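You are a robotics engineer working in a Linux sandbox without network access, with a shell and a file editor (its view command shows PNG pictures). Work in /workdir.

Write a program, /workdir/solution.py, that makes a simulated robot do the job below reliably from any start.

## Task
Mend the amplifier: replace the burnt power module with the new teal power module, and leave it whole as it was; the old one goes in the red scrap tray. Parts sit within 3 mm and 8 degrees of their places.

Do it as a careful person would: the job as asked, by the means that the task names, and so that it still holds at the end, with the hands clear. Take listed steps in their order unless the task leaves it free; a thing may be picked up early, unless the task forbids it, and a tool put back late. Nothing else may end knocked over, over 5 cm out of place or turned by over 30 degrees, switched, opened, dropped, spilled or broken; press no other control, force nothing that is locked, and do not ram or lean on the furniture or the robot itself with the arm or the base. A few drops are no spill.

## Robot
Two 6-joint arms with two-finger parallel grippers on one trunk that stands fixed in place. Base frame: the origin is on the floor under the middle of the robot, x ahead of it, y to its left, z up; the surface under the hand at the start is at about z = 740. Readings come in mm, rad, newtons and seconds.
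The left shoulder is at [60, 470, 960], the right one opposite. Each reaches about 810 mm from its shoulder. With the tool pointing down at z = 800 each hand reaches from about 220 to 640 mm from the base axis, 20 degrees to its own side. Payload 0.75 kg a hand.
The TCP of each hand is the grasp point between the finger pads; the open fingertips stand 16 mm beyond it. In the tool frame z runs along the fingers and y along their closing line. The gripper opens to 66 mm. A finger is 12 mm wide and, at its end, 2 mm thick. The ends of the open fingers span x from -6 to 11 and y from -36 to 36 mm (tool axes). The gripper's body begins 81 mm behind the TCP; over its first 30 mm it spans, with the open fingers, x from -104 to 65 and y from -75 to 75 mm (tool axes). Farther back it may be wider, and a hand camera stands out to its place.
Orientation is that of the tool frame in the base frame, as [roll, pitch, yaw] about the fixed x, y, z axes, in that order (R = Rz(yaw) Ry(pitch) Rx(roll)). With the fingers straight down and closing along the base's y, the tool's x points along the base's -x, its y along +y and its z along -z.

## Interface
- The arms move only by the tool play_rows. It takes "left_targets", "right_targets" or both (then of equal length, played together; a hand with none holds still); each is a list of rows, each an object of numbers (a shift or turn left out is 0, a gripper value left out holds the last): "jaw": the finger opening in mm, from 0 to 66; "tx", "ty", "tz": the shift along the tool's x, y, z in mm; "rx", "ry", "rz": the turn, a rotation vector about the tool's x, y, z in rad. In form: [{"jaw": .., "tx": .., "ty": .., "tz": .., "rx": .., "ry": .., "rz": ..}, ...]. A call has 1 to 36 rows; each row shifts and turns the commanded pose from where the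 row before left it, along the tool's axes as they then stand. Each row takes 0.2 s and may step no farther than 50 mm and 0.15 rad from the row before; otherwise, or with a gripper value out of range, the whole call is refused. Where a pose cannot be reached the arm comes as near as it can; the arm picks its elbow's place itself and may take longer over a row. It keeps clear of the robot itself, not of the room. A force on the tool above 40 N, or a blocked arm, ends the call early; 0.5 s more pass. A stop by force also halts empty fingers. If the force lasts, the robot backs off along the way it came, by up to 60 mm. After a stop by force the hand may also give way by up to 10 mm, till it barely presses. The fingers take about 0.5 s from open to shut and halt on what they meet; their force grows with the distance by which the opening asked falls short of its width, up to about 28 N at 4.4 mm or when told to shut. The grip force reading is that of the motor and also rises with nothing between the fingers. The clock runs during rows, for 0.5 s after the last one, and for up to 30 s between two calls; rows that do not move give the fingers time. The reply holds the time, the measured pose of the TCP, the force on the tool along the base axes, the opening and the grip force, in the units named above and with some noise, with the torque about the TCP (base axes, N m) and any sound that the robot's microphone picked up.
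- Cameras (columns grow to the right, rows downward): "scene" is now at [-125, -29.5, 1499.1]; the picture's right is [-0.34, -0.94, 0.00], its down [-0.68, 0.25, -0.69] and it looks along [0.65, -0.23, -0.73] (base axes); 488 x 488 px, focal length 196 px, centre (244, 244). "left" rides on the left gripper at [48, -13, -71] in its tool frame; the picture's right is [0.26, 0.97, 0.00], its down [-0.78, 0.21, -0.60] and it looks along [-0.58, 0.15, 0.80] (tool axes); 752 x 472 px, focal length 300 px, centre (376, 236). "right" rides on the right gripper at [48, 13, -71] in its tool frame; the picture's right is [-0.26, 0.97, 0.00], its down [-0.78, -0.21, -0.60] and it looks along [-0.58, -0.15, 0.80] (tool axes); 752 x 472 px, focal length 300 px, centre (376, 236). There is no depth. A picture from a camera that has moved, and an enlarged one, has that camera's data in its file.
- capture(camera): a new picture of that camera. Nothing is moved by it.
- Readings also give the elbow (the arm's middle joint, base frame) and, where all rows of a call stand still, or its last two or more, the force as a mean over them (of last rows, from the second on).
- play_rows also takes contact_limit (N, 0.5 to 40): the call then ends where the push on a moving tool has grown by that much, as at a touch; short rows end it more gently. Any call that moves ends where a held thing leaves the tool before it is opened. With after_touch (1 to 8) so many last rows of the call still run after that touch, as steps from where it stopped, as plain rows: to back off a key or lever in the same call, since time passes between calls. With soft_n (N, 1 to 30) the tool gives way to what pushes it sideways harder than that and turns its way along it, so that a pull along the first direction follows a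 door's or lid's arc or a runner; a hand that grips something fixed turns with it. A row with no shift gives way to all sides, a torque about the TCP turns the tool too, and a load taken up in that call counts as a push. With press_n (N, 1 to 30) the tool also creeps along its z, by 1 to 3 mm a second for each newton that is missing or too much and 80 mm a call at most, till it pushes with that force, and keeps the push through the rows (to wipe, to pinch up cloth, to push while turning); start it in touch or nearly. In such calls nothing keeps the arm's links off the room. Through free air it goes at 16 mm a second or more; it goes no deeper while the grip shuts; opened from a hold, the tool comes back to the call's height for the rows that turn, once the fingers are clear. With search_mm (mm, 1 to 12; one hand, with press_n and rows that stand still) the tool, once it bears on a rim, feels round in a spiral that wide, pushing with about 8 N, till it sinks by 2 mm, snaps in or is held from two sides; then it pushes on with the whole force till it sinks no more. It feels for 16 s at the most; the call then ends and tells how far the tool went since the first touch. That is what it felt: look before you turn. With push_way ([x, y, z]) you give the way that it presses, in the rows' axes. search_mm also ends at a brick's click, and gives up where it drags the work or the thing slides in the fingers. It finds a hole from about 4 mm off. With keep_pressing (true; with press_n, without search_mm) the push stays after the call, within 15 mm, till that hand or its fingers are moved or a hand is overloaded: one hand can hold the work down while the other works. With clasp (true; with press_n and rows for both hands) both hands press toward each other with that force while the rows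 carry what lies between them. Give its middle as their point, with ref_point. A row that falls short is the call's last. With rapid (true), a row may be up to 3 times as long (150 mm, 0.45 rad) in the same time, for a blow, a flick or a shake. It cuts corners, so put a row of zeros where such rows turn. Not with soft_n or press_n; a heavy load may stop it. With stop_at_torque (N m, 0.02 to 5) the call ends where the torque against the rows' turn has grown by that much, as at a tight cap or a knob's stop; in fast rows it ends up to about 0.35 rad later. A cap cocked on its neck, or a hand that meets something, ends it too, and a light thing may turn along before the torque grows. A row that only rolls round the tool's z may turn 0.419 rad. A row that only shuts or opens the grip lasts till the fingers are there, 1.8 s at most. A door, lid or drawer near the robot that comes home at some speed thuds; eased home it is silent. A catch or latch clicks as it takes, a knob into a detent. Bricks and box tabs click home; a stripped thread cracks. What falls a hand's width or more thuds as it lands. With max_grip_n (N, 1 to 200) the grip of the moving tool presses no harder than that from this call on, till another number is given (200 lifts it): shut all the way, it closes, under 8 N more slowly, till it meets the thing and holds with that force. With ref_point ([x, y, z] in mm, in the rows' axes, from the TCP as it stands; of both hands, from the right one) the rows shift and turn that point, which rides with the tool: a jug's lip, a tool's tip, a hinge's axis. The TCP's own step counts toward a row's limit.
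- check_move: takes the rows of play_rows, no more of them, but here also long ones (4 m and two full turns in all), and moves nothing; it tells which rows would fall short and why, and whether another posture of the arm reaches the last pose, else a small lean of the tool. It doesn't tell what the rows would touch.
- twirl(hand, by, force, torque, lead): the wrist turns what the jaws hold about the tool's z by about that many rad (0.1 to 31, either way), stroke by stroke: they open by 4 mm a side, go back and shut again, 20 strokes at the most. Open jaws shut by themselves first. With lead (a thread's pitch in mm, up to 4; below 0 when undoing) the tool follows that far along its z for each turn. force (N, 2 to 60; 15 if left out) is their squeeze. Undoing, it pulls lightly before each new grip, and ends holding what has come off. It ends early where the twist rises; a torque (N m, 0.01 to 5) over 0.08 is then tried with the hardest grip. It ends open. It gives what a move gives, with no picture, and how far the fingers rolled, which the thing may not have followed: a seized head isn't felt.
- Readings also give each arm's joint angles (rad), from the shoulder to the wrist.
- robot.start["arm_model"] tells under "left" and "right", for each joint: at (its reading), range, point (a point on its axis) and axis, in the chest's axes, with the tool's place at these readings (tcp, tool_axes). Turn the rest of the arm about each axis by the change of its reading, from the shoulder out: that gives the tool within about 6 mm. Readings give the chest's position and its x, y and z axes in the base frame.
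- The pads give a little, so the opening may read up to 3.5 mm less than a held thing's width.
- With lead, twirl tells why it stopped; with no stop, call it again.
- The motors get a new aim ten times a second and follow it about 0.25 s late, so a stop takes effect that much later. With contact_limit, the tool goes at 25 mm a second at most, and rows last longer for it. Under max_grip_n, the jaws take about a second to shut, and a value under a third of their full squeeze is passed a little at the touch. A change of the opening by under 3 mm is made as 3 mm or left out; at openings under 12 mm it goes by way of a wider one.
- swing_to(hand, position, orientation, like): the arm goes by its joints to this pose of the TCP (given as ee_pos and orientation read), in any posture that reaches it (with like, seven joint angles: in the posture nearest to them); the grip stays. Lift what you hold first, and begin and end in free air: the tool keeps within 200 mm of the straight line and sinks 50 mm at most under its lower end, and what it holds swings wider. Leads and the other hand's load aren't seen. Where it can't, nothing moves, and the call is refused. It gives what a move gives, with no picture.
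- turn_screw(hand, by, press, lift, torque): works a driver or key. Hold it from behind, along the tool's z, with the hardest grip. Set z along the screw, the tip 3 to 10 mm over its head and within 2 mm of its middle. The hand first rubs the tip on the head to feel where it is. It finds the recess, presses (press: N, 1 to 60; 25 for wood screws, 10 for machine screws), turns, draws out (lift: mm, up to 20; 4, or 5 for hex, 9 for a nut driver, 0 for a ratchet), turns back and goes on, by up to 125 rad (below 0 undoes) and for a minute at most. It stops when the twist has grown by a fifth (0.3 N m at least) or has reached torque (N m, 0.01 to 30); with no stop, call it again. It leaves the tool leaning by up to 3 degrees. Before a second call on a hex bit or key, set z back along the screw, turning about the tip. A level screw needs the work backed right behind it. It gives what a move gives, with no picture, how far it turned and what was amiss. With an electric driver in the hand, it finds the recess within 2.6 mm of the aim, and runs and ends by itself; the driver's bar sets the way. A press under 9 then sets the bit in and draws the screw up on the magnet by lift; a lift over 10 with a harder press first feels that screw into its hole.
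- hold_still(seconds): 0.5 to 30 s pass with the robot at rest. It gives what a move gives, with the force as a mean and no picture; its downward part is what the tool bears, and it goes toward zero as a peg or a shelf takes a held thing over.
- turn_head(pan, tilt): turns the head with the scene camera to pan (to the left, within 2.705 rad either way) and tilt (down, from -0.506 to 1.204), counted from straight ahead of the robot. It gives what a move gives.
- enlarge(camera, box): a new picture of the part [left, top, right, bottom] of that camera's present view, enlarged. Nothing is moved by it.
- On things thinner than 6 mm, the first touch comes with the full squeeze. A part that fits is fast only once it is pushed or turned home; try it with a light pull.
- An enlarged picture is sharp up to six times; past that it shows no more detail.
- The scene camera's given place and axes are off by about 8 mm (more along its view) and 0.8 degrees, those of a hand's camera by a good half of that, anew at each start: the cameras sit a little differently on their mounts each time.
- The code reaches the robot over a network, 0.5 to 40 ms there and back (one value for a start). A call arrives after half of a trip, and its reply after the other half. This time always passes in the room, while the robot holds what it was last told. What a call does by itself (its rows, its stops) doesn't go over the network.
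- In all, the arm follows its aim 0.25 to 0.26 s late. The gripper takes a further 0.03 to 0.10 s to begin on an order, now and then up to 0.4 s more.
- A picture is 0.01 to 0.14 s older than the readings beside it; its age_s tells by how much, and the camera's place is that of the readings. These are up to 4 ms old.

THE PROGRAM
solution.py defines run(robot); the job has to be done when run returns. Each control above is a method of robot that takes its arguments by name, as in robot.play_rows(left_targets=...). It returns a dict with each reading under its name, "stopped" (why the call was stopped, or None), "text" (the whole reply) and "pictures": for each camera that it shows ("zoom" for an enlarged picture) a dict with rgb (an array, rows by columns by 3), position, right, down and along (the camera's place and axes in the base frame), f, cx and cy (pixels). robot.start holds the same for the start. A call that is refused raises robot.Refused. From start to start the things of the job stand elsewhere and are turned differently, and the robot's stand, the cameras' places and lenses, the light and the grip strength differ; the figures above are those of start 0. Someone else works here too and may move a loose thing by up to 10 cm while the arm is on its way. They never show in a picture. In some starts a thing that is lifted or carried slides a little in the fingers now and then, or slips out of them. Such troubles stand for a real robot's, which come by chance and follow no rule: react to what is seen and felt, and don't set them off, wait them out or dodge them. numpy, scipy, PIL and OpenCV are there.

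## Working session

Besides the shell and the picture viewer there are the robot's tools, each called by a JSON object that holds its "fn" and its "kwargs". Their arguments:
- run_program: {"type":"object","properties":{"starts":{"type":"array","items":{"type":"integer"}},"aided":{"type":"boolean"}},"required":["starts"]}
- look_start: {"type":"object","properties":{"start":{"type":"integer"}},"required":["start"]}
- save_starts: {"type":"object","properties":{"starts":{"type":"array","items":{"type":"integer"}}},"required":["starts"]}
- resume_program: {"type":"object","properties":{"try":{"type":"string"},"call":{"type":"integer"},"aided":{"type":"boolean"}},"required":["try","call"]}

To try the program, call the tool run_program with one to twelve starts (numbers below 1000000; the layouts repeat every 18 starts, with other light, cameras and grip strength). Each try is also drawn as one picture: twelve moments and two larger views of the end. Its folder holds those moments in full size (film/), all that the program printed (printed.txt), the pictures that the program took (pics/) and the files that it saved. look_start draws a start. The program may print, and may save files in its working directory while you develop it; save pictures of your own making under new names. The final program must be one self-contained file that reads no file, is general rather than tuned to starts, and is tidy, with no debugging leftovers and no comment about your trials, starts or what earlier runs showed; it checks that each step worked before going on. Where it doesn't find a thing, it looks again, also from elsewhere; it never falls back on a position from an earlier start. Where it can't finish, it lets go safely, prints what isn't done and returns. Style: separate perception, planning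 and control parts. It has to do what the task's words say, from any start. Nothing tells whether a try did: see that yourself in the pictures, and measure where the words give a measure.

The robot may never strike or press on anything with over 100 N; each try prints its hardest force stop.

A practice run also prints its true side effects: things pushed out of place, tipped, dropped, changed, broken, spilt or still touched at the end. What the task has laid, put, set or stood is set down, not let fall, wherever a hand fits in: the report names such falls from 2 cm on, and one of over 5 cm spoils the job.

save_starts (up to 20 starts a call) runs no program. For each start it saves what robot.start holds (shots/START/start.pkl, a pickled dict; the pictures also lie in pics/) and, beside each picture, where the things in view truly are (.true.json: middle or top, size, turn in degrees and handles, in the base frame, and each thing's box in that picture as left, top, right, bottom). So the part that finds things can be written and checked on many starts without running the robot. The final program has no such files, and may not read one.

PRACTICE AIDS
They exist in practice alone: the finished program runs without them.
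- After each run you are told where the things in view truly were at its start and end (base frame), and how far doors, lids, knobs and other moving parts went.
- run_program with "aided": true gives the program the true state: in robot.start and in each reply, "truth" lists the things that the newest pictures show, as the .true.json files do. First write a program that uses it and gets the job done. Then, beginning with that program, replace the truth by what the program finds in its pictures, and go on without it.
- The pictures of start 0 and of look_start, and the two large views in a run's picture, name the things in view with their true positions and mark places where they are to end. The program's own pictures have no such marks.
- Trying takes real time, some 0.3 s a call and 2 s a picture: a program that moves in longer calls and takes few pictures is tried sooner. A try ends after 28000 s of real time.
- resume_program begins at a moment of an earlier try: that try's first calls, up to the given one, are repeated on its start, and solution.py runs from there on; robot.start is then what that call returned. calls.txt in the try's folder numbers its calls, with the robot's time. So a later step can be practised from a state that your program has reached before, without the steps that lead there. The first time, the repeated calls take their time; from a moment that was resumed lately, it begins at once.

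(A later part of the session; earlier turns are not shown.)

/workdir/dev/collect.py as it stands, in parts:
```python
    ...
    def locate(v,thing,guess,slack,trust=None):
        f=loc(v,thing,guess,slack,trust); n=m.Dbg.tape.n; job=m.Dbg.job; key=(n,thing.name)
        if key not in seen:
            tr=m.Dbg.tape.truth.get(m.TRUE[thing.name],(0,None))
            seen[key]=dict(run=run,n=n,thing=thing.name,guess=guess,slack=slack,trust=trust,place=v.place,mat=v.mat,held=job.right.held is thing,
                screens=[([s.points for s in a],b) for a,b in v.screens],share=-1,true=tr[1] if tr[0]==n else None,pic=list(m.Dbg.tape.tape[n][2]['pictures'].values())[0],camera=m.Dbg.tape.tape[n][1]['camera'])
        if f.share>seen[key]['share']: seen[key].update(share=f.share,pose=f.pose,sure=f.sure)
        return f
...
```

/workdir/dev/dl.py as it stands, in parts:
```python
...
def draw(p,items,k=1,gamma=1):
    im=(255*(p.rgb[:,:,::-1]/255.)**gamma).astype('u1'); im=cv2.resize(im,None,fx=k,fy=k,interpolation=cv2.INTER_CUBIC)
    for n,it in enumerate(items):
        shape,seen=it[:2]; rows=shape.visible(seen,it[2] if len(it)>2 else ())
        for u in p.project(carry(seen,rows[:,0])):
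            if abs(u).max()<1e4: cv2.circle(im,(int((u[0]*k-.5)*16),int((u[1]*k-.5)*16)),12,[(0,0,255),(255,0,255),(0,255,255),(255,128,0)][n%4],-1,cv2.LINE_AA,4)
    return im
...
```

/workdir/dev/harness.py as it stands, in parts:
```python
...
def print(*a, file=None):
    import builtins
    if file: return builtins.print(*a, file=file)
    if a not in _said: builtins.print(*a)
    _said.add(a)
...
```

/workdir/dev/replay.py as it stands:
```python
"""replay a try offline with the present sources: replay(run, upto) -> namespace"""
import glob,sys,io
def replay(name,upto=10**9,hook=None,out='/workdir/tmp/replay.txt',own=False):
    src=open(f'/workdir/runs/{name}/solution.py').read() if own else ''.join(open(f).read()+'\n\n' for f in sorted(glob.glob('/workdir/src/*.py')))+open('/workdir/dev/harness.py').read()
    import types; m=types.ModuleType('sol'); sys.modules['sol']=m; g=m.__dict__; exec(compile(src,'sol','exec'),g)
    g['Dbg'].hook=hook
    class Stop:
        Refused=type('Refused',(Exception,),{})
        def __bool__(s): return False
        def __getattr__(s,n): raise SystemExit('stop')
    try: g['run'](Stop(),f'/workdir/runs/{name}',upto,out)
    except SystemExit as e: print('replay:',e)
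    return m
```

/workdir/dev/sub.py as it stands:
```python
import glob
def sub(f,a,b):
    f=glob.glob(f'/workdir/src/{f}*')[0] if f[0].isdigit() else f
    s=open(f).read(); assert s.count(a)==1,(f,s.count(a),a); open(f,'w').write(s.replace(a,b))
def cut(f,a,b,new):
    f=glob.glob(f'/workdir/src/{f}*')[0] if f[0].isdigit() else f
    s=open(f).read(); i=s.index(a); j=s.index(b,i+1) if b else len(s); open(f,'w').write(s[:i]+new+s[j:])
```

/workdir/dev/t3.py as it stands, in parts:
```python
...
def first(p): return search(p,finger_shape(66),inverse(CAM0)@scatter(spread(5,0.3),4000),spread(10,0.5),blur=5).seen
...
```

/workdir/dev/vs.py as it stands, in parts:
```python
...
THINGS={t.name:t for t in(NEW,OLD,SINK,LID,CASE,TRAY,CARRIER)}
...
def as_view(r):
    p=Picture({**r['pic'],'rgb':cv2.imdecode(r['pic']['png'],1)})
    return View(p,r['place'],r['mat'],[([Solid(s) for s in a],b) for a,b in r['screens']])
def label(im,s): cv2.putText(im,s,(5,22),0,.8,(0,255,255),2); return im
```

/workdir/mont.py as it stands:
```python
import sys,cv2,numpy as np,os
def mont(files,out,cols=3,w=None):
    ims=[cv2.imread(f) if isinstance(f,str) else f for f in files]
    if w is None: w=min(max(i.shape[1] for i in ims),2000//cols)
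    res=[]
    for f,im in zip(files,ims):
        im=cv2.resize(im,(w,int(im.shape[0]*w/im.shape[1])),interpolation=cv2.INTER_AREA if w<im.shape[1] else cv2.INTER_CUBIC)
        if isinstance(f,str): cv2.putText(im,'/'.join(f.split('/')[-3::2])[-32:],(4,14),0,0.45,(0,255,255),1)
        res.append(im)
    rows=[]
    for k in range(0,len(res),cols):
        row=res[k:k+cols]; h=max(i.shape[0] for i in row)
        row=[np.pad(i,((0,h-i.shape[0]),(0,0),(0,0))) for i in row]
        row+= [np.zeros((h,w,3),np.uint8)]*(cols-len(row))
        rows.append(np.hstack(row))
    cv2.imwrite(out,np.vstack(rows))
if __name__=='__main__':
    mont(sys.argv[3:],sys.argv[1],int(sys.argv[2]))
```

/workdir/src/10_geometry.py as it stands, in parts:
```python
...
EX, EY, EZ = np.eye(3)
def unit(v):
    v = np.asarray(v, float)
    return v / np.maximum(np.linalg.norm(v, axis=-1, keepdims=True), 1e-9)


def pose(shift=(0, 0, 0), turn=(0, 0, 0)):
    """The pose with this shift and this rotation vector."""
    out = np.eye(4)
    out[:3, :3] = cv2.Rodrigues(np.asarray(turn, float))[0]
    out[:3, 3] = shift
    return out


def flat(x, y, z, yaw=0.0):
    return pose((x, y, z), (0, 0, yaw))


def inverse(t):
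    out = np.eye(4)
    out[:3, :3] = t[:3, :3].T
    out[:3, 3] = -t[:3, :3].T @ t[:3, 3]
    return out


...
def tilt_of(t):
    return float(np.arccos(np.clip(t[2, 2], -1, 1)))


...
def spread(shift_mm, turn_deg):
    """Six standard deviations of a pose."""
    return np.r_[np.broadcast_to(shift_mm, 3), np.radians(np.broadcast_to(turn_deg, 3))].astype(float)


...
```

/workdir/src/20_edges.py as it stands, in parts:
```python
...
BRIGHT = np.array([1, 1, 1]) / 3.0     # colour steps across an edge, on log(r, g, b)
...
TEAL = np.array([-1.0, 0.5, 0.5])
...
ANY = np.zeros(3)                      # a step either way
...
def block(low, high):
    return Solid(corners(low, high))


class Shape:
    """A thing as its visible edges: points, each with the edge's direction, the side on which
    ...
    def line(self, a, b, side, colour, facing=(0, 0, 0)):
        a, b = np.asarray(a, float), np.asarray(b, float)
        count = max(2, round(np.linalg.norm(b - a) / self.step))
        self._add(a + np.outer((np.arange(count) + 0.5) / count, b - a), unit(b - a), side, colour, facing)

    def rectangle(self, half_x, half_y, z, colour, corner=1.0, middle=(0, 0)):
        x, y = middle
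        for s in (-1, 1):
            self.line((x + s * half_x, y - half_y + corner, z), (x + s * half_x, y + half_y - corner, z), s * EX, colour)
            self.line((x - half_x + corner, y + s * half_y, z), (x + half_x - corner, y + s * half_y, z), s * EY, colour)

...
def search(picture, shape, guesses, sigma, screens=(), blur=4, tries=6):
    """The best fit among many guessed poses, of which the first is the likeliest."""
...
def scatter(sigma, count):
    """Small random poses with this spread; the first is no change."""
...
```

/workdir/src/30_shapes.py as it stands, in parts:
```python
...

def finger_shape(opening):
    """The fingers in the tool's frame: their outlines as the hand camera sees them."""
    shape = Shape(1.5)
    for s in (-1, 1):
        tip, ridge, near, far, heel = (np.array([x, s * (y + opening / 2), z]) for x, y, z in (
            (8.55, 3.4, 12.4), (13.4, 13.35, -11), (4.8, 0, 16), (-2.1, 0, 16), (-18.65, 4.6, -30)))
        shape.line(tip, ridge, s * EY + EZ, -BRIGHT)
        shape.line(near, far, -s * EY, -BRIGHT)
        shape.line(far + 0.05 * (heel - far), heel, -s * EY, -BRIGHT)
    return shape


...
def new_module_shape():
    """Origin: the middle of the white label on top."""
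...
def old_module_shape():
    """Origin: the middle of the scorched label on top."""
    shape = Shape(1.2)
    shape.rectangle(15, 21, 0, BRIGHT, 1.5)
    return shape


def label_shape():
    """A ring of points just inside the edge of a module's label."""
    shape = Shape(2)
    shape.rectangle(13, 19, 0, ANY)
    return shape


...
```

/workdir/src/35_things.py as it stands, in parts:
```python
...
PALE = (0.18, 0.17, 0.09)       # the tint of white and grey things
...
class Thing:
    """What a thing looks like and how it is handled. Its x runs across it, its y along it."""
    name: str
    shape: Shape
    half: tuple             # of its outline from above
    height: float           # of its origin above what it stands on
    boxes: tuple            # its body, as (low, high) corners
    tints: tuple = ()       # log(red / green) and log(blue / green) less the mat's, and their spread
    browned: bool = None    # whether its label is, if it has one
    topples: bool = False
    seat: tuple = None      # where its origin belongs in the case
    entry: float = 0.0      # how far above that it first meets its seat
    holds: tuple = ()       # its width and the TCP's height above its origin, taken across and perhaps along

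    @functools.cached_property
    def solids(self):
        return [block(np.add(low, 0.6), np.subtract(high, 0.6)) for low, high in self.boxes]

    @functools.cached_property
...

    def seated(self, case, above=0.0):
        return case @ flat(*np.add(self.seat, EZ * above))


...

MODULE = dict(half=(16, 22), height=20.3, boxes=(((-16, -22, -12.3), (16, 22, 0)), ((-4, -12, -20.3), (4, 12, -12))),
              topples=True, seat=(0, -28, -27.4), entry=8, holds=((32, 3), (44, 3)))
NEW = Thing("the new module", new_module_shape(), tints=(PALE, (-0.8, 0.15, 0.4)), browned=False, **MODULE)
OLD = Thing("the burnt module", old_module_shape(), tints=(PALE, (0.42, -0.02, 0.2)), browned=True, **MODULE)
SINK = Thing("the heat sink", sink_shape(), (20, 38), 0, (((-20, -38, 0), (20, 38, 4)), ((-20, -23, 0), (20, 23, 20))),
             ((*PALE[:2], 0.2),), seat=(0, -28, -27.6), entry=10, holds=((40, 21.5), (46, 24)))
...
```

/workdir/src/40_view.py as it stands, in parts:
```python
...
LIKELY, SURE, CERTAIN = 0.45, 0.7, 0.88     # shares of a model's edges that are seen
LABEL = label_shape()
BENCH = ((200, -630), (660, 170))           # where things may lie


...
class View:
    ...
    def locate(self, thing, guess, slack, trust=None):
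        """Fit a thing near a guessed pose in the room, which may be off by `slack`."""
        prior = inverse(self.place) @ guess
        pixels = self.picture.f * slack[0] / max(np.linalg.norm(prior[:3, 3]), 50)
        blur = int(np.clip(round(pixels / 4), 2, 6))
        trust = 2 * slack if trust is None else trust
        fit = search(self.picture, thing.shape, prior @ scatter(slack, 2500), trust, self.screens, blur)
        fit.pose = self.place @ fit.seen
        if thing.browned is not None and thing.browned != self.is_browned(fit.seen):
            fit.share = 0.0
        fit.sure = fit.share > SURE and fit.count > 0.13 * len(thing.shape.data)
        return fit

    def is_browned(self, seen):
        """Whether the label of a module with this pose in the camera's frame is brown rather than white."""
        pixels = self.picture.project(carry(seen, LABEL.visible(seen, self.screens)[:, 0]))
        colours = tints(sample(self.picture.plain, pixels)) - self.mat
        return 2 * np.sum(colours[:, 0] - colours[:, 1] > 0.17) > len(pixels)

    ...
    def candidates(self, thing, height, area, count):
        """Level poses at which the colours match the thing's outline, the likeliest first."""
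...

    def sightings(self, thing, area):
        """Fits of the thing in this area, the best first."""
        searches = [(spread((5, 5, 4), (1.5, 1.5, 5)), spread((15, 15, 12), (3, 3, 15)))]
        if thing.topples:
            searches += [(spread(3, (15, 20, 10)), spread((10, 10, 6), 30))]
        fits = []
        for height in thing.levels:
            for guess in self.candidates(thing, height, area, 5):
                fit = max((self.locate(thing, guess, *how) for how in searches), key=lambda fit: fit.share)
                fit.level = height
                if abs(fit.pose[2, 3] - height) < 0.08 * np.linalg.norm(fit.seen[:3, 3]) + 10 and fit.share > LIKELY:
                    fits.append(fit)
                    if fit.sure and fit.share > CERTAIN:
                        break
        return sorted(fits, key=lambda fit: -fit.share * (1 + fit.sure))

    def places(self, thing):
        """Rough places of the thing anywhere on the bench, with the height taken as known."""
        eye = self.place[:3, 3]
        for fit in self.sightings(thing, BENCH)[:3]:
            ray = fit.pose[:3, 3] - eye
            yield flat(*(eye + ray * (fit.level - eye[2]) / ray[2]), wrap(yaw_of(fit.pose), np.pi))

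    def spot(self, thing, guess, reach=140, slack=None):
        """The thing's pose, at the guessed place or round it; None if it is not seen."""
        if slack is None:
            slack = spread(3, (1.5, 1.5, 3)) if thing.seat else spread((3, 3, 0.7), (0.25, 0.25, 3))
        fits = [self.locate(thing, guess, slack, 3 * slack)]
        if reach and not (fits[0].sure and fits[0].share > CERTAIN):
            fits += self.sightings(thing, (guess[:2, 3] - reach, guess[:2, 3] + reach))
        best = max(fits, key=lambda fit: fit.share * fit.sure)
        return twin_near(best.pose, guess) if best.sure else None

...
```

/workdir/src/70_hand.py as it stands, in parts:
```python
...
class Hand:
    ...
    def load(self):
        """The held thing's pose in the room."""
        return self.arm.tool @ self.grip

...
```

```bash
cd /workdir && cat src/20*; cat dev/t31.py dev/vs.py dev/dl.py
```

```text
# ---------------------------------------------------------------------------
# Perception: fitting edge models to pictures
# ---------------------------------------------------------------------------

BRIGHT = np.array([1, 1, 1]) / 3.0     # colour steps across an edge, on log(r, g, b)
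BLUE = np.array([-0.5, -1.5, 2.0])
RED = np.array([1.0, -1.0, 0.0])
TEAL = np.array([-1.0, 0.5, 0.5])
GREY = np.array([1.5, -3.0, 1.5])
ANY = np.zeros(3)                      # a step either way


class Picture:
    """One camera picture with its lens data."""

    def __init__(self, data):
        self.rgb = np.asarray(data["rgb"])
        self.f, self.centre = float(data["f"]), np.array([data["cx"], data["cy"]], float)
        self.size = np.array(self.rgb.shape[1::-1])
        self.pose = np.eye(4)
        axes = np.column_stack([data["right"], data["down"], data["along"]])
        self.pose[:3, :3] = Rotation.from_matrix(axes).as_matrix()
        self.pose[:3, 3] = data["position"]
        self.plain = self.rgb.astype(np.float32)
        self.log = np.log(self.plain + 20)
        self._blurred = {}

    def blurred(self, sigma):
        if sigma not in self._blurred:
            self._blurred[sigma] = cv2.GaussianBlur(self.log, (0, 0), sigma)
        return self._blurred[sigma]

    def project(self, points):
        return self.centre + self.f * points[..., :2] / np.maximum(points[..., 2:], 1.0)

    def rays(self, pixels):
        xy = (np.asarray(pixels, float) - self.centre) / self.f
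        return np.concatenate([xy, np.ones_like(xy[..., :1])], -1)

    def inside(self, pixels, margin=3):
        return np.all((pixels > margin) & (pixels < self.size - margin), -1)


def sample(image, pixels):
    """The image's values at these places."""
    places = (pixels.reshape(-1, 2) - 0.5).astype(np.float32)
    count = len(places)
    places = np.resize(places, (count // 512 + 1, 512, 2))
    values = cv2.remap(image, places, None, cv2.INTER_LINEAR, borderMode=cv2.BORDER_REPLICATE)
    return values.reshape(-1, *image.shape[2:])[:count].reshape(*pixels.shape[:-1], *image.shape[2:])


class Solid:
    """A convex body that hides what is behind it."""

    def __init__(self, points):
        self.points = np.asarray(points, float)
        self.planes = np.unique(ConvexHull(self.points).equations.round(6), axis=0)

    def hides(self, eye, points):
        at_eye = self.planes[:, :3] @ eye + self.planes[:, 3]
        rate = (points - eye) @ self.planes[:, :3].T
        cross = -at_eye / np.where(np.abs(rate) < 1e-9, 1e-9, rate)
        enter = np.where(rate <= -1e-9, cross, 0).max(1)
        leave = np.where(rate > -1e-9, cross, 1).min(1)
        return np.maximum(enter, 0) < np.minimum(leave, 1)


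def block(low, high):
    return Solid(corners(low, high))


class Shape:
    """A thing as its visible edges: points, each with the edge's direction, the side on which
    its colour step falls, and the way that it has to face the camera, if any.
    Echoes are shifts after which many of the edges match again."""

    def __init__(self, step, echoes=()):
        self.step, self.echoes = step, echoes
        self.data = np.zeros((0, 5, 3))
        self.solids = []

    def _add(self, *columns):
        rows = np.stack(np.broadcast_arrays(*[np.asarray(c, float) for c in columns]), 1)
        self.data = np.concatenate([self.data, rows])

    def line(self, a, b, side, colour, facing=(0, 0, 0)):
        a, b = np.asarray(a, float), np.asarray(b, float)
        count = max(2, round(np.linalg.norm(b - a) / self.step))
        self._add(a + np.outer((np.arange(count) + 0.5) / count, b - a), unit(b - a), side, colour, facing)

    def rectangle(self, half_x, half_y, z, colour, corner=1.0, middle=(0, 0)):
        x, y = middle
        for s in (-1, 1):
            self.line((x + s * half_x, y - half_y + corner, z), (x + s * half_x, y + half_y - corner, z), s * EX, colour)
            self.line((x - half_x + corner, y + s * half_y, z), (x + half_x - corner, y + s * half_y, z), s * EY, colour)

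    def circle(self, middle, radius, colour):
        angles = np.linspace(0, 2 * np.pi, max(12, round(2 * np.pi * radius / self.step)), endpoint=False)
        out = np.column_stack([np.cos(angles), np.sin(angles), 0 * angles])
        self._add(middle + radius * out, np.cross(EZ, out), out, colour, (0, 0, 0))

    def visible(self, seen, screens=()):
        """The edge points in view when the thing has the pose `seen` in the camera's frame.
        Screens are (solids, pose in the camera's frame) of other things."""
        points, facing = self.data[:, 0], self.data[:, 4]
        to_eye = unit(inverse(seen)[:3, 3] - points)
        keep = (np.sum(facing * to_eye, 1) > 0.08) | ~facing.any(1)
        keep &= carry(seen, points)[:, 2] > 15
        for solids, at in [(self.solids, seen), *screens]:
            eye = inverse(at)[:3, 3]
            there = carry(inverse(at) @ seen, points + 0.6 * to_eye)
            for solid in solids:
                keep &= ~solid.hides(eye, there)
        return self.data[keep]


def project_edges(picture, rows, turn, shift):
    """Places and normals in the picture (towards the falling side), for one pose or many."""
    points, along, side = (rows[:, k] @ np.swapaxes(turn, -1, -2) for k in range(3))
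    points = points + shift[..., None, :]
    ray = points[..., :2] / np.maximum(points[..., 2:], 1.0)
    along, side = (v[..., :2] - ray * v[..., 2:] for v in (along, side))
    normal = unit(np.stack([-along[..., 1], along[..., 0]], -1))
    normal *= np.where(np.sum(normal * side, -1, keepdims=True) < 0, -1, 1)
    return points, picture.centre + picture.f * ray, normal


def step_strength(fall, colour):
    return np.where(colour.any(-1), np.sum(fall * colour, -1), np.abs(fall).max(-1) * 0.7)


def find_edges(picture, pixels, normal, colour, reach):
    """For each model point, how far along its normal the edge lies, and how clear that is."""
    pitch = max(0.5, reach / 12)
    gap = max(2, round(1.0 / pitch))
    steps = np.arange(-round(reach / pitch) - gap - 2, round(reach / pitch) + gap + 3) * pitch
    tangent = normal[:, ::-1] * (1, -1)
    line = pixels[:, None] + steps[None, :, None] * normal[:, None]
    comb = np.stack([line + k * tangent[:, None] for k in (-2, 0, 2)])
    profile = sample(picture.log if pitch < 1 else picture.blurred(round(pitch)), comb).mean(0)
    strength = step_strength(profile[:, :-2 * gap] - profile[:, 2 * gap:], colour[:, None])
    offsets = steps[gap:-gap]
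    peak = np.zeros(strength.shape, bool)
    peak[:, 2:-2] = (strength[:, 2:-2] >= strength[:, 1:-3]) & (strength[:, 2:-2] > strength[:, 3:-1])
    merit = np.tanh(strength / 0.35) * np.exp(-0.5 * (offsets / (0.7 * reach)) ** 2) * peak
    best = np.clip(merit.argmax(1), 2, len(offsets) - 3)
    index = np.arange(len(best))
    clear = np.clip((strength[index, best] - 0.03) / 0.12, 0, 1) * peak[index, best]
    if pitch >= 1:
        return offsets[best], clear
    profile = sample(picture.plain, comb).mean(0)
    fall = profile[:, :-2 * gap] - profile[:, 2 * gap:]
    near = best[:, None] + np.arange(-2, 3)
    height = np.sum(fall[index[:, None], near] * unit(fall[index, best])[:, None], -1)
    slope, bend = height @ (np.arange(-2, 3) / 10), height @ (np.array([2, -1, -2, -1, 2]) / 7)
    return offsets[best] + pitch * np.clip(-slope / np.minimum(bend, -1e-3), -2, 2), clear


class Fit:
    """A pose in the camera's frame, the share of visible model points that lie on an edge, and their number."""

    def __init__(self, seen, share=0.0, count=0):
        self.seen, self.share, self.count = seen, share, count

    def merit(self):
        return self.share * np.sqrt(self.count)


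def refine(views, seen, prior, sigma, screens=(), reaches=(12, 8, 5, 3, 3)):
    """Move the pose `seen` till the model lies on the pictures' edges.
    Views are (picture, shape), all taken from one place."""
    share, count = 0.0, 0
    for reach in reaches:
        found = []
        for picture, shape in views:
            rows = shape.visible(seen, screens)
            _, pixels, normal = project_edges(picture, rows, seen[:3, :3], seen[:3, 3])
            keep = picture.inside(pixels, reach + 2)
            if keep.any():
                offset, clear = find_edges(picture, pixels[keep], normal[keep], rows[keep, 3], reach)
                target = (pixels[keep] + offset[:, None] * normal[keep] - picture.centre) / picture.f
                found.append((rows[keep, 0], normal[keep], target, clear, np.full(len(clear), picture.f)))
        if sum(len(part[0]) for part in found) < 12:
            return Fit(seen)
        local, normal, target, clear, focal = map(np.concatenate, zip(*found))
        for _ in range(4):
            points = carry(seen, local)
            ray = points[:, :2] / points[:, 2:]
            miss = focal * np.sum((target - ray) * normal, 1)
            pull = np.column_stack([normal, -np.sum(normal * ray, 1)]) * (focal / points[:, 2])[:, None] @ seen[:3, :3]
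            jacobian = np.hstack([pull, np.cross(local, pull)])
            scale = reach / 4
            weight = clear / (1 + (miss / scale) ** 2) ** 2 / scale ** 2 * min(1.0, 100 / len(miss))
            step = np.linalg.solve(jacobian.T * weight @ jacobian + np.diag(sigma ** -2),
                                   jacobian.T @ (weight * miss) - six(inverse(prior) @ seen) / sigma ** 2)
            seen = seen @ pose(step[:3], step[3:])
        count = len(miss)
        share = float(np.mean(np.minimum(2 * clear, 1) * (np.abs(miss) < 1.3)))
    return Fit(seen, share, count)


def coarse_scores(picture, rows, poses, blur):
    """How well each of many poses lies on the blurred picture's edges."""
    _, pixels, normal = project_edges(picture, rows, poses[:, :3, :3], poses[:, :3, 3])
    image = picture.blurred(blur)
    fall = sample(image, pixels - 1.3 * blur * normal) - sample(image, pixels + 1.3 * blur * normal)
    return np.mean(np.tanh(step_strength(fall, rows[:, 3]) / 0.4) * picture.inside(pixels), 1)


def search(picture, shape, guesses, sigma, screens=(), blur=4, tries=6):
    """The best fit among many guessed poses, of which the first is the likeliest."""
    rows = shape.visible(guesses[0], screens)
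    if len(rows) < 12:
        return Fit(guesses[0])
    rows = rows[np.linspace(0, len(rows) - 1, min(len(rows), 120)).astype(int)]
    scores = coarse_scores(picture, rows, guesses, blur)
    starts = [0, *np.argsort(-scores)[:tries]]
    reaches = (3 * blur, 2 * blur, 5, 3, 3)
    fits = [refine([(picture, shape)], guesses[k], guesses[k], sigma, screens, reaches) for k in starts]
    best = max(fits, key=Fit.merit)
    for echo in shape.echoes * 3:
        guess = best.seen @ pose(echo)
        best = max(best, refine([(picture, shape)], guess, guess, sigma, screens, (5, 3, 3)), key=Fit.merit)
    return best


def scatter(sigma, count):
    """Small random poses with this spread; the first is no change."""
    draws = np.random.default_rng(0).normal(size=(count, 6)) * sigma
    draws[0] = 0
    out = np.tile(np.eye(4), (count, 1, 1))
    out[:, :3, :3] = Rotation.from_rotvec(draws[:, 3:]).as_matrix()
    out[:, :3, 3] = draws[:, :3]
    return out


import sys,cv2,numpy as np
from replay import replay
from mont import mont
import dl
run=sys.argv[1]; want=[int(a) for a in sys.argv[2:]]
ims=[]
def hook(v,thing,r):
    m=sys.modules['sol']; n=m.Dbg.tape.n
    if n in want:
        fit=max([f for t,f in v.fits if t is thing],key=lambda f:f.share)
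        im=dl.draw(v.picture,[(thing.shape,fit.seen,v.screens)]); cv2.putText(im,str(n),(5,22),0,.8,(0,255,255),2); ims.append(im)
        print(n,thing.name,round(fit.share,2),fit.count)
replay(run,max(want)+1,hook,own=True)
mont(ims,"tmp/m.png",2,752)
from dl import *
THINGS={t.name:t for t in(NEW,OLD,SINK,LID,CASE,TRAY,CARRIER)}
def records(name,runs='*'):
    for f in sorted(glob.glob(f'/workdir/tmp/views/{runs}.pkl')):
        for r in pickle.load(open(f,'rb')):
            if r['thing']==name: yield r
def as_view(r):
    p=Picture({**r['pic'],'rgb':cv2.imdecode(r['pic']['png'],1)})
    return View(p,r['place'],r['mat'],[([Solid(s) for s in a],b) for a,b in r['screens']])
def label(im,s): cv2.putText(im,s,(5,22),0,.8,(0,255,255),2); return im
import glob,pickle,sys,os
sys.path.insert(0,'/workdir')
from mont import mont
for _f in sorted(glob.glob('/workdir/src/*.py')): exec(compile(open(_f).read(),_f,'exec'))
np.set_printoptions(precision=2,suppress=True,linewidth=200)
def load(f):
    d=pickle.load(open(f,'rb')); p=Picture(d); p.d=d; p.name=f; return p
def draw(p,items,k=1,gamma=1):
    im=(255*(p.rgb[:,:,::-1]/255.)**gamma).astype('u1'); im=cv2.resize(im,None,fx=k,fy=k,interpolation=cv2.INTER_CUBIC)
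    for n,it in enumerate(items):
        shape,seen=it[:2]; rows=shape.visible(seen,it[2] if len(it)>2 else ())
        for u in p.project(carry(seen,rows[:,0])):
            if abs(u).max()<1e4: cv2.circle(im,(int((u[0]*k-.5)*16),int((u[1]*k-.5)*16)),12,[(0,0,255),(255,0,255),(0,255,255),(255,128,0)][n%4],-1,cv2.LINE_AA,4)
    return im
def rect(p,seen,z,x0,x1,y0,y1,res,gamma=1,grid=10,axes=(0,1,2)):
    xs=np.arange(x0,x1,res)+res/2; ys=np.arange(y0,y1,res)+res/2
    X,Y=np.meshgrid(xs,ys,indexing='ij'); P=np.zeros(X.shape+(3,)); P[...,axes[0]]=X; P[...,axes[1]]=Y; P[...,axes[2]]=z
    im=sample(p.plain,p.project(carry(seen,P)))[:,:,::-1]; im=(255*(im/255.)**gamma).astype('u1').copy()
    if grid:
        for x in range(int(np.ceil(x0/grid))*grid,int(x1),grid):
            v=int((x-x0)/res); cv2.line(im,(0,v),(12,v),(0,0,255),1); cv2.putText(im,str(x),(14,v+4),0,.4,(0,0,255),1)
            for y in range(int(np.ceil(y0/grid))*grid,int(y1),grid): cv2.circle(im,(int((y-y0)/res),v),1,(0,0,255),-1)
        for y in range(int(np.ceil(y0/grid))*grid,int(y1),grid):
            u=int((y-y0)/res); cv2.line(im,(u,0),(u,12),(0,0,255),1); cv2.putText(im,str(y),(u-10,24),0,.4,(0,0,255),1)
    return im
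def dsix(T): s=six(T); s[3:]=np.degrees(s[3:]); return s
def read_pose(r,h='right'):
    T=np.eye(4); T[:3,:3]=Rotation.from_euler('xyz',r[h+'_orientation']).as_matrix(); T[:3,3]=r[h+'_ee_pos']; return T

CAM0=np.eye(4); CAM0[:3,:3]=Rotation.from_matrix(np.array([[-0.256,0.967,0],[-0.776,-0.2055,-0.597],[-0.577,-0.153,0.802]]).T).as_matrix(); CAM0[:3,3]=[48,12.8,-70.9]
def fit_params(build,q0,obs,fixed=(),iters=4,reach=3,verbose=True,sigma=None,per_pic=False):
    """obs: list of [pictures, seen, screens, (prior)]"""
    q=dict(q0); names=[k for k in q if k not in fixed]; sigma=spread(20,5) if sigma is None else sigma
    for it in range(iters):
        cache={}
        def get(p):
            key=id(p) if per_pic else 0
            if key not in cache:
                a=(p,) if per_pic else ()
                shape=build(*a,**q); cache[key]=shape,np.stack([(build(*a,**{**q,k:q[k]+1e-5}).data[:,0]-shape.data[:,0])/1e-5 for k in names],-1),{r.tobytes():i for i,r in enumerate(shape.data)}
            return cache[key]
        H=np.eye(len(names))*1.; g=np.zeros(len(names)); shares=[]
        for o in obs:
            prior=o[3] if len(o)>3 else o[1]
            fit=refine([(p,get(p)[0]) for p in o[0]],o[1],prior,sigma,o[2],(5,3,3)); o[1]=fit.seen; shares.append(fit.share); seen=o[1]
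            Js=[];Ms=[];Ws=[]
            for p in o[0]:
                shape,D,key=get(p)
                rows=shape.visible(seen,o[2]); idx=np.array([key[r.tobytes()] for r in rows])
                pts,px,n=project_edges(p,rows,seen[:3,:3],seen[:3,3]); keep=p.inside(px,8)
                if keep.sum()<5: continue
                off,clear=find_edges(p,px[keep],n[keep],rows[keep,3],reach)
                ray=pts[keep,:2]/pts[keep,2:]; n=n[keep]
                pull=np.column_stack([n,-np.sum(n*ray,1)])*(p.f/pts[keep,2])[:,None]@seen[:3,:3]
                Js.append(np.hstack([pull,np.cross(rows[keep,0],pull),np.einsum('ni,nik->nk',pull,D[idx[keep]])])); Ms.append(off); Ws.append(clear/(1+(off/(reach/3))**2)**2)
            if not Js: continue
            J=np.vstack(Js); m=np.concatenate(Ms); w=np.concatenate(Ws)
            A=J.T*w@J; b=J.T@(w*m); A[:6,:6]+=np.diag(sigma**-2); b[:6]-=six(inverse(prior)@seen)/sigma**2; Ai=np.linalg.inv(A[:6,:6])
            H+=A[6:,6:]-A[6:,:6]@Ai@A[:6,6:]; g+=b[6:]-A[6:,:6]@Ai@b[:6]
        st=np.linalg.solve(H,g)
        for k,s in zip(names,st): q[k]+=s
    if verbose:
        sd=np.sqrt(np.diag(np.linalg.inv(H)))
        print(' '.join(f'{k}={q[k]:.2f}({s:.2f})' for k,s in zip(names,sd))); print('shares',np.array(shares))
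    return q
def calib(d):
    ps=[load(f) for f in sorted(glob.glob(d+'/p*_f.pkl'))[:3]]
    js=[p.d['read']['right_gripper_width'] for p in ps]
    f=search(ps[0],finger_shape(js[0]),inverse(CAM0)@scatter(spread(5,0.3),4000),spread(10,0.5),blur=5)
    f=refine([(p,finger_shape(j)) for p,j in zip(ps,js)],f.seen,inverse(CAM0),spread(4,.3),reaches=(5,3,3,2))
    return f.seen
def scr(p,tool): return [(finger_solids(round(p.d['read']['right_gripper_width'])),tool)]
def plot(series,title='',size=(640,400),dots=True):
    W,H=size; im=np.full((H,W,3),255,np.uint8)
    xs=np.concatenate([np.ravel(s[0]) for s in series]); ys=np.concatenate([np.ravel(s[1]) for s in series])
    x0,x1,y0,y1=xs.min(),xs.max()+1e-9,ys.min(),ys.max()+1e-9
    f=lambda x,y:(int(45+(x-x0)/(x1-x0)*(W-55)),int(H-22-(y-y0)/(y1-y0)*(H-42)))
    def ticks(a,b):
        s=10**np.floor(np.log10((b-a)/4)); s*=[k for k in(1,2,5,10) if (b-a)/(s*k)<=10][0]; return np.arange(np.ceil(a/s)*s,b,s)
    for t in ticks(x0,x1): cv2.line(im,f(t,y0),f(t,y1),(220,)*3); cv2.putText(im,f'{t:.4g}',(f(t,y0)[0]-12,H-6),0,.38,(0,0,0))
    for t in ticks(y0,y1): cv2.line(im,f(x0,t),f(x1,t),(220,)*3); cv2.putText(im,f'{t:.4g}',(2,f(x0,t)[1]+4),0,.38,(0,0,0))
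    for n,s in enumerate(series):
        c=[(200,0,0),(0,0,220),(0,150,0),(200,0,200),(0,160,200),(0,0,0)][n%6]; P=[f(x,y) for x,y in zip(*s[:2])]
        if len(s)<3: cv2.polylines(im,[np.array(P)],False,c,1,cv2.LINE_AA)
        if dots:
            for p in P: cv2.circle(im,p,2,c,-1)
    cv2.putText(im,title,(50,14),0,.5,(0,0,0)); return im
def view(f):
    p=load(f); v=View(p,p.pose,p.d.get('mat',None) if 'mat' in p.d else mat_tint(p),[(finger_solids(round(p.d['opening'])),inverse(p.d['mount']))]); v.d=p.d; v.tool=p.pose@inverse(p.d['mount']); return v

def sview(f):
    p=load(f); return View(p,p.pose,mat_tint(p))

import json
def png(f):
    return Picture({**json.load(open(f[:-3]+'json')),'rgb':cv2.imread(f)[:,:,::-1].copy()})
```

```bash
cd /workdir && for f in runs/027*/log.txt; do echo $f $(grep -h DROP $f | cut -c1-70); grep -A60 DROP $f | grep "spot \(new\|burnt\|heat\)" | head -2 | cut -c1-140; done
```

```text
runs/027_start38/log.txt 209 DROP ('the heat sink', False)
 217    spot heat sink [340.6 -388.2 739.8 y-90.8 t0.6] (1.0, 245) 1 true(331 -379 750 y-90 t0)
 220     spot heat sink [341.6 -388.3 739.6 y-90.9 t0.4] (0.87, 256) 1 true(331 -379 750 y-90 t0)
runs/027_start45/log.txt 171 DROP ('the new module', False)
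 179    spot new module None (0.43, 131) 7 true(341 -299 750 y-33 t180)
 181    spot new module [421.6 -290.1 760.9 y0.9 t1.4] (0.79, 56) 7 true(341 -299 750 y-33 t180)
runs/027_start48/log.txt 36 DROP ('the lid', True)
  67    spot heat sink [404.5 -58.8 772.6 y-0.4 t0.3] (0.96, 228) 1 true(405 -58 782 y0 t0)
  70     spot heat sink [404.6 -58.8 772.6 y-0.4 t0.3] (0.96, 251) 1 true(405 -58 782 y0 t0)
runs/027_start49/log.txt 42 DROP ('the lid', True)
  77    spot heat sink [455.2 -53.4 772.9 y0.4 t0.4] (0.96, 241) 1 true(455 -58 782 y0 t0)
  80     spot heat sink [455.2 -53.4 772.9 y0.5 t0.2] (0.96, 250) 1 true(455 -58 782 y0 t0)
runs/027_start50/log.txt 77 DROP ('the heat sink', True)
  83    spot heat sink [394.4 -46.6 738.0 y1.2 t3.3] (0.79, 61) 3 true(452 -59 770 y-1 t90)
  87    spot heat sink None (0.69, 140) 3 true(452 -59 770 y-1 t90)
runs/027_start51/log.txt 71 DROP ('the heat sink', True)
  77    spot heat sink [446.0 -50.9 743.1 y1.4 t19.6] (0.78, 126) 7 true(421 -62 770 y1 t39)
  81    spot heat sink None (0.7, 135) 6 true(421 -62 770 y1 t39)
runs/027_start52/log.txt 135 DROP ('the burnt module', True)
 141    spot burnt module [460.7 -151.8 760.8 y-42.0 t0.3] (1.0, 86) 3 true(324 -69 766 y20 t90)
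 147     spot burnt module [461.0 -153.4 759.6 y-42.0 t0.5] (1.0, 108) 1 true(324 -69 766 y20 t90)
runs/027_start53/log.txt 37 DROP ('the lid', True)
  83    spot heat sink [444.4 -43.3 772.9 y1.4 t0.2] (0.96, 237) 1 true(455 -58 782 y0 t0)
runs/027_start54/log.txt 177 DROP ('the new module', False)
 185    spot new module None (0.4, 42) 11 true(146 -381 10 y62 t180)
 187    spot new module None (0.36, 89) 11 true(146 -381 10 y62 t180)
runs/027_start55/log.txt 171 DROP ('the new module', False)
 179    spot new module [604.4 -149.7 749.9 y-70.0 t1.2] (0.76, 112) 11 true(592 -151 750 y-70 t180)
 191    spot new module None (0.49, 164) 11 true(592 -151 750 y-70 t180)
```

```bash
cd /workdir && rm -rf tmp/src_before_fallen && cp -r src tmp/src_before_fallen && PYTHONPATH=$PYTHONPATH:dev:. python3 - <<'E'
from sub import sub,cut
# edges
sub('20','''    def rectangle(self, half_x, half_y, z, colour, corner=1.0, middle=(0, 0)):
        x, y = middle
        for s in (-1, 1):
            self.line((x + s * half_x, y - half_y + corner, z), (x + s * half_x, y + half_y - corner, z), s * EX, colour)
            self.line((x - half_x + corner, y + s * half_y, z), (x + half_x - corner, y + s * half_y, z), s * EY, colour)
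''','''    def rectangle(self, half_x, half_y, z, colour, corner=1.0):
        for s in (-1, 1):
            self.line((s * half_x, corner - half_y, z), (s * half_x, half_y - corner, z), s * EX, colour)
            self.line((corner - half_x, s * half_y, z), (half_x - corner, s * half_y, z), s * EY, colour)
''')
sub('20','''def project_edges(''','''class Outline(Shape):
    """Boxes as their outlines, from whichever side they are seen."""

    def box(self, low, high, colour):
        middle, half = np.add(low, high) / 2, np.subtract(high, low) / 2
        for shown, hidden in itertools.permutations(np.vstack([np.eye(3), -np.eye(3)]), 2):
            along = np.cross(shown, hidden) * (half - 1)
            if along.any():
                edge = middle + (shown + hidden) * half
                self.line(edge - along, edge + along, hidden, colour, shown)
        self.solids.append(block(np.add(low, 0.6), np.subtract(high, 0.6)))

    def visible(self, seen, screens=()):
        rows = super().visible(seen, screens)
        return rows[np.sum(rows[:, 2] * (inverse(seen)[:3, 3] - rows[:, 0]), 1) < 0]


def project_edges(''')
# shapes
sub('30','''def label_shape():
    """A ring of points just inside the edge of a module's label."""
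    shape = Shape(2)
    shape.rectangle(13, 19, 0, ANY)
    return shape
''','''def fallen_module_shape(colour):
    """A module seen from the side or from below."""
    shape = Outline(1.2)
    shape.box(*BODY, colour)
    shape.box(*PLUG, -BRIGHT)
    return shape


def skin_shape():
    """Points on a module's faces, at which its colour is read."""
    shape = Shape(2)
    shape.rectangle(13, 19, 0, ANY)
    shape.rectangle(13, 19, -12.3, ANY)
    shape.rectangle(16, 22, -6, ANY, 14)
    shape.solids = [block(np.add(BODY[0], 0.1), np.subtract(BODY[1], 0.1))]
    return shape
''')
sub('30','''def finger_shape(opening):''','''BODY, PLUG = ((-16, -22, -12.3), (16, 22, 0)), ((-4, -12, -20.3), (4, 12, -12.3))     # of a module


def finger_shape(opening):''')
sub('35','''    topples: bool = False
''','''    fallen: Shape = None    # how it looks from the side or from below, if it can topple
''')
sub('35','''MODULE = dict(half=(16, 22), height=20.3, boxes=(((-16, -22, -12.3), (16, 22, 0)), ((-4, -12, -20.3), (4, 12, -12))),
              topples=True, seat=(0, -28, -27.4), entry=8, holds=((32, 3), (44, 3)))
NEW = Thing("the new module", new_module_shape(), tints=(PALE, (-0.8, 0.15, 0.4)), browned=False, **MODULE)
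OLD = Thing("the burnt module", old_module_shape(), tints=(PALE, (0.42, -0.02, 0.2)), browned=True, **MODULE)
''','''MODULE = dict(half=(16, 22), height=20.3, boxes=(BODY, PLUG), seat=(0, -28, -27.4), entry=8, holds=((32, 3), (44, 3)))
NEW = Thing("the new module", new_module_shape(), fallen=fallen_module_shape(TEAL), browned=False,
            tints=(PALE, (-0.8, 0.15, 0.4)), **MODULE)
OLD = Thing("the burnt module", old_module_shape(), fallen=fallen_module_shape(ANY), browned=True,
            tints=(PALE, (0.42, -0.02, 0.2)), **MODULE)
''')
sub('35','''    def seated(self''','''    def shape_from(self, eye):
        """The shape that it shows to a camera at this place in its frame."""
        return self.fallen if self.fallen and unit(eye)[2] < 0.35 else self.shape

    def seated(self''')
sub('35',"# whether its label is, if it has one","# whether it is, for a module")
# view
sub('40','''LABEL = label_shape()
BENCH = ((200, -630), (660, 170))           # where things may lie
''','''SKIN = skin_shape()
BENCH = ((200, -630), (660, 170))           # where things may lie
# Ways to lie: the pose from an upright guess, how far that may be off, and how far the fit may stray
UPRIGHT = [(np.eye(4), spread((5, 5, 4), (1.5, 1.5, 5)), spread((15, 15, 12), (3, 3, 15)))]
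LEANING = [(np.eye(4), spread(3, (15, 20, 10)), spread((10, 10, 6), 30))]
FALLEN = [(flat(0, 0, -6, yaw) @ pose(turn=axis * angle) @ flat(0, 0, 6), spread(5, 8), spread(12, 15))
          for axis, angle, yaws in ((EY, np.pi, 1), (EY, np.pi / 2, 8), (EX, np.pi / 2, 8))
          for yaw in np.arange(yaws) * np.pi / 4]
''')
sub('40','''        fit = search(self.picture, thing.shape, prior @ scatter(slack, 2500), trust, self.screens, blur)
''','''        shape = thing.shape_from(inverse(prior)[:3, 3])
        fit = search(self.picture, shape, prior @ scatter(slack, 2500), trust, self.screens, blur)
''')
sub('40','0.13 * len(thing.shape.data)','0.13 * len(shape.data)')
sub('40','''"""Whether the label of a module with this pose in the camera's frame is brown rather than white."""''','''"""Whether a module with this pose in the camera's frame is brown rather than white and teal."""''')
sub('40','LABEL.visible','SKIN.visible')
cut('40','    def sightings(','    def places(','''    def sightings(self, thing, area):
        """Fits of the thing in this area, the best first; they end with one that is certain."""
        fits = []
        ways = [UPRIGHT] + [LEANING] * bool(thing.seat) + [FALLEN] * bool(thing.fallen)
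        for way, height in itertools.product(ways, thing.levels):
            for guess in self.candidates(thing, height, area, 5):
                fit = max((self.locate(thing, guess @ lie, *how) for lie, *how in way), key=lambda fit: fit.share * (1 + fit.sure))
                fit.level = height
                if abs(fit.pose[2, 3] - height) < 0.08 * np.linalg.norm(fit.seen[:3, 3]) + 10 and fit.share > LIKELY:
                    fits.append(fit)
                    if fit.sure and fit.share > CERTAIN:
                        return fits[::-1]
        return sorted(fits, key=lambda fit: -fit.share * (1 + fit.sure))

''')
E
grep -n "topples" src/*; cat dev/collect.py
```

```text
src/54_plans.py:75:        yield abs(lean) / 2 + 3 * (14 - spare) + (0 if thing.topples else flip), grasp_of(thing, way, flip, lean, spare)
src/54_plans.py:82:    seats = twins(thing.seated(np.eye(4)))[:1 + thing.topples] * grasp.fits_case
"""collect the views of runs: tmp/views/RUN.pkl"""
import sys,glob,pickle,os,numpy as np
from multiprocessing import Pool
from replay import replay
import replay as R
def one(run):
    out=[]
    def hook(v,thing,r): pass
    import types
    src=open(f'/workdir/runs/{run}/solution.py').read()
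    m=types.ModuleType('sol'); sys.modules['sol']=m; g=m.__dict__; exec(compile(src,'sol','exec'),g)
    loc=m.View.locate; seen={}
    def locate(v,thing,guess,slack,trust=None):
        f=loc(v,thing,guess,slack,trust); n=m.Dbg.tape.n; job=m.Dbg.job; key=(n,thing.name)
        if key not in seen:
            tr=m.Dbg.tape.truth.get(m.TRUE[thing.name],(0,None))
            seen[key]=dict(run=run,n=n,thing=thing.name,guess=guess,slack=slack,trust=trust,place=v.place,mat=v.mat,held=job.right.held is thing,
                screens=[([s.points for s in a],b) for a,b in v.screens],share=-1,true=tr[1] if tr[0]==n else None,pic=list(m.Dbg.tape.tape[n][2]['pictures'].values())[0],camera=m.Dbg.tape.tape[n][1]['camera'])
        if f.share>seen[key]['share']: seen[key].update(share=f.share,pose=f.pose,sure=f.sure)
        return f
    m.View.locate=locate
    class Stop:
        Refused=type('Refused',(Exception,),{})
        def __bool__(s): return False
    try: g['run'](Stop(),f'/workdir/runs/{run}',10**9,'/dev/null')
    except SystemExit as e: pass
    pickle.dump(list(seen.values()),open(f'/workdir/tmp/views/{run}.pkl','wb')); return len(seen)
if __name__=='__main__':
    os.makedirs('/workdir/tmp/views',exist_ok=True)
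    runs=[d[5:] for a in sys.argv[1:] for d in sorted(glob.glob(f'runs/{a}*'))]
    with Pool(os.cpu_count(),maxtasksperchild=1) as p: print(p.map(one,runs,1))
```

```bash
cd /workdir && PYTHONPATH=$PYTHONPATH:dev:. python3 - <<'E'
from sub import sub,cut
cut('40','    def sightings(','    def places(','''    def fits_at(self, thing, way, height, area):
        """Fits of the thing, lying in this way at this height; they end with one that is certain."""
        for guess in self.candidates(thing, height, area, 5):
            fit = max((self.locate(thing, guess @ lie, *how) for lie, *how in way), key=lambda fit: fit.rank)
            fit.level = height
            if abs(fit.pose[2, 3] - height) < 0.08 * np.linalg.norm(fit.seen[:3, 3]) + 10 and fit.share > LIKELY:
                yield fit
                if fit.certain:
                    return

    def sightings(self, thing, area):
        """Fits of the thing in this area, the best first."""
        fits = []
        for way in [UPRIGHT] + [LEANING] * bool(thing.seat) + [FALLEN] * bool(thing.fallen):
            if not any(fit.certain for fit in fits):
                fits += [fit for height in thing.levels for fit in self.fits_at(thing, way, height, area)]
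        return sorted(fits, key=lambda fit: -fit.rank)

''')
sub('40','''        fit.sure = fit.share > SURE and fit.count > 0.13 * len(shape.data)
''','''        fit.sure = fit.share > SURE and fit.count > 0.13 * len(shape.data)
        fit.certain, fit.rank = fit.sure and fit.share > CERTAIN, fit.share + fit.sure
''')
sub('40','''        if reach and not (fits[0].sure and fits[0].share > CERTAIN):''','''        if reach and not fits[0].certain:''')
sub('40','''        best = max(fits, key=lambda fit: fit.share * fit.sure)''','''        best = max(fits, key=lambda fit: fit.rank)''')
E
python3 -c "
import sys; sys.path[:0]=['dev','.']
" ; PYTHONPATH=$PYTHONPATH:dev:. timeout 570 python3 dev/collect.py 027_start45 027_start55 027_start52 032_start99 027_start50 027_start51
cat > dev/t50.py <<'E'
from vs import *
import time
ims=[]
want=[a.split(':') for a in sys.argv[2:]]
for run,ns in want:
    for r in pickle.load(open(f'tmp/views/{run}.pkl','rb')):
        if str(r['n']) in ns.split(',') and r['thing'] not in ('the amplifier','the scrap tray','the carrier'):
            v=as_view(r); th=THINGS[r['thing']]; t=time.time(); g=r['guess']
            fits=v.sightings(th,BENCH if r['camera']=='scene' else (g[:2,3]-140,g[:2,3]+140))
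            tr=r['true']
            print(run,r['n'],th.name,'%.1fs'%(time.time()-t),tr and (tr['centre'],tr['yaw'],tr['tilt']),[(round(f.share,2),f.count,f.pose[:3,3].round().tolist(),round(np.degrees(tilt_of(f.pose)))) for f in fits[:3]])
            im=draw(v.picture,[(th.shape_from(inverse(f.seen)[:3,3]),f.seen,v.screens) for f in fits[:1]])
            ims.append(label(im,run[-2:]+':'+str(r['n'])))
mont(ims,'tmp/m.png',int(sys.argv[1]),min(752,1500//int(sys.argv[1])))
E
PYTHONPATH=$PYTHONPATH:dev:. python3 dev/t50.py 2 027_start45:179,181 027_start55:179 027_start52:141 032_start99:132,160
```

```text
DROP ('the new module', False)
fit the new module: dropped
fit the new module: the new module is no longer seen where it was
fit the new module: the new module is not seen in the fingers
draw the hands back: the new module is not seen in the fingers
Not done: fit the new module; refit the heat sink; refit the lid
DROP ('the new module', False)
fit the new module: dropped
fit the new module: the fingers cannot get at the new module
fit the new module: the new module is not found
Not done: fit the new module; refit the heat sink; refit the lid
put the burnt module in the scrap tray: stopped in row 2 (right hand): the held thing left the tool; the commanded pose is now the measured one
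put the burnt module in the scrap tray: stopped in row 1 (right hand): the held thing left the tool; the commanded pose is now the measured one
The amplifier is mended.
DROP ('the heat sink', True)
take off the heat sink: dropped
take off the heat sink: the fingers cannot get at the heat sink
take off the heat sink: the heat sink is no longer seen where it was
Not done: take off the heat sink; put the burnt module in the scrap tray; fit the new module; refit the heat sink; refit the lid
DROP ('the burnt module', True)
put the burnt module in the scrap tray: dropped
fit the new module: the new module is not found
fit the new module: the new module is no longer seen where it was
fit the new module: the fingers cannot get at the new module
Not done: fit the new module; refit the heat sink; refit the lid
DROP ('the heat sink', True)
take off the heat sink: dropped
take off the heat sink: the fingers cannot get at the heat sink
put the burnt module in the scrap tray: the burnt module is not seen in the fingers
draw the hands back: the burnt module is not seen in the fingers
Not done: put the burnt module in the scrap tray; fit the new module; refit the heat sink; refit the lid
[68, 87, 112, 70, 29, 45]
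027_start45 179 the new module 4.7s ([341.0, -299.0, 750.0], -123.0, 180) [(0.99, 150, [332.0, -296.0, 740.0], 178)]
027_start45 181 the new module 4.5s ([341.0, -299.0, 750.0], -123.0, 180) [(1.0, 150, [333.0, -295.0, 738.0], 180), (0.79, 56, [422.0, -290.0, 761.0], 1), (0.64, 131, [336.0, -291.0, 742.0], 0)]
027_start55 179 the new module 15.5s ([592.0, -151.0, 750.0], -160.0, 180) [(1.0, 117, [603.0, -151.0, 741.0], 180), (0.76, 112, [604.0, -150.0, 750.0], 1), (0.66, 108, [601.0, -154.0, 761.0], 47)]
027_start52 141 the burnt module 7.8s ([324.0, -69.0, 766.0], 110.0, 90) [(0.94, 122, [343.0, -79.0, 759.0], 90)]
032_start99 132 the burnt module 0.2s ([395.0, -51.0, 760.0], -87.0, 180) [(0.92, 93, [383.0, -50.0, 768.0], 2)]
032_start99 160 the burnt module 5.0s ([421.0, -294.0, 754.0], -90.0, 180) [(0.9, 127, [413.0, -291.0, 744.0], 179), (0.78, 108, [412.0, -292.0, 758.0], 7), (0.78, 108, [412.0, -292.0, 759.0], 1)]
```

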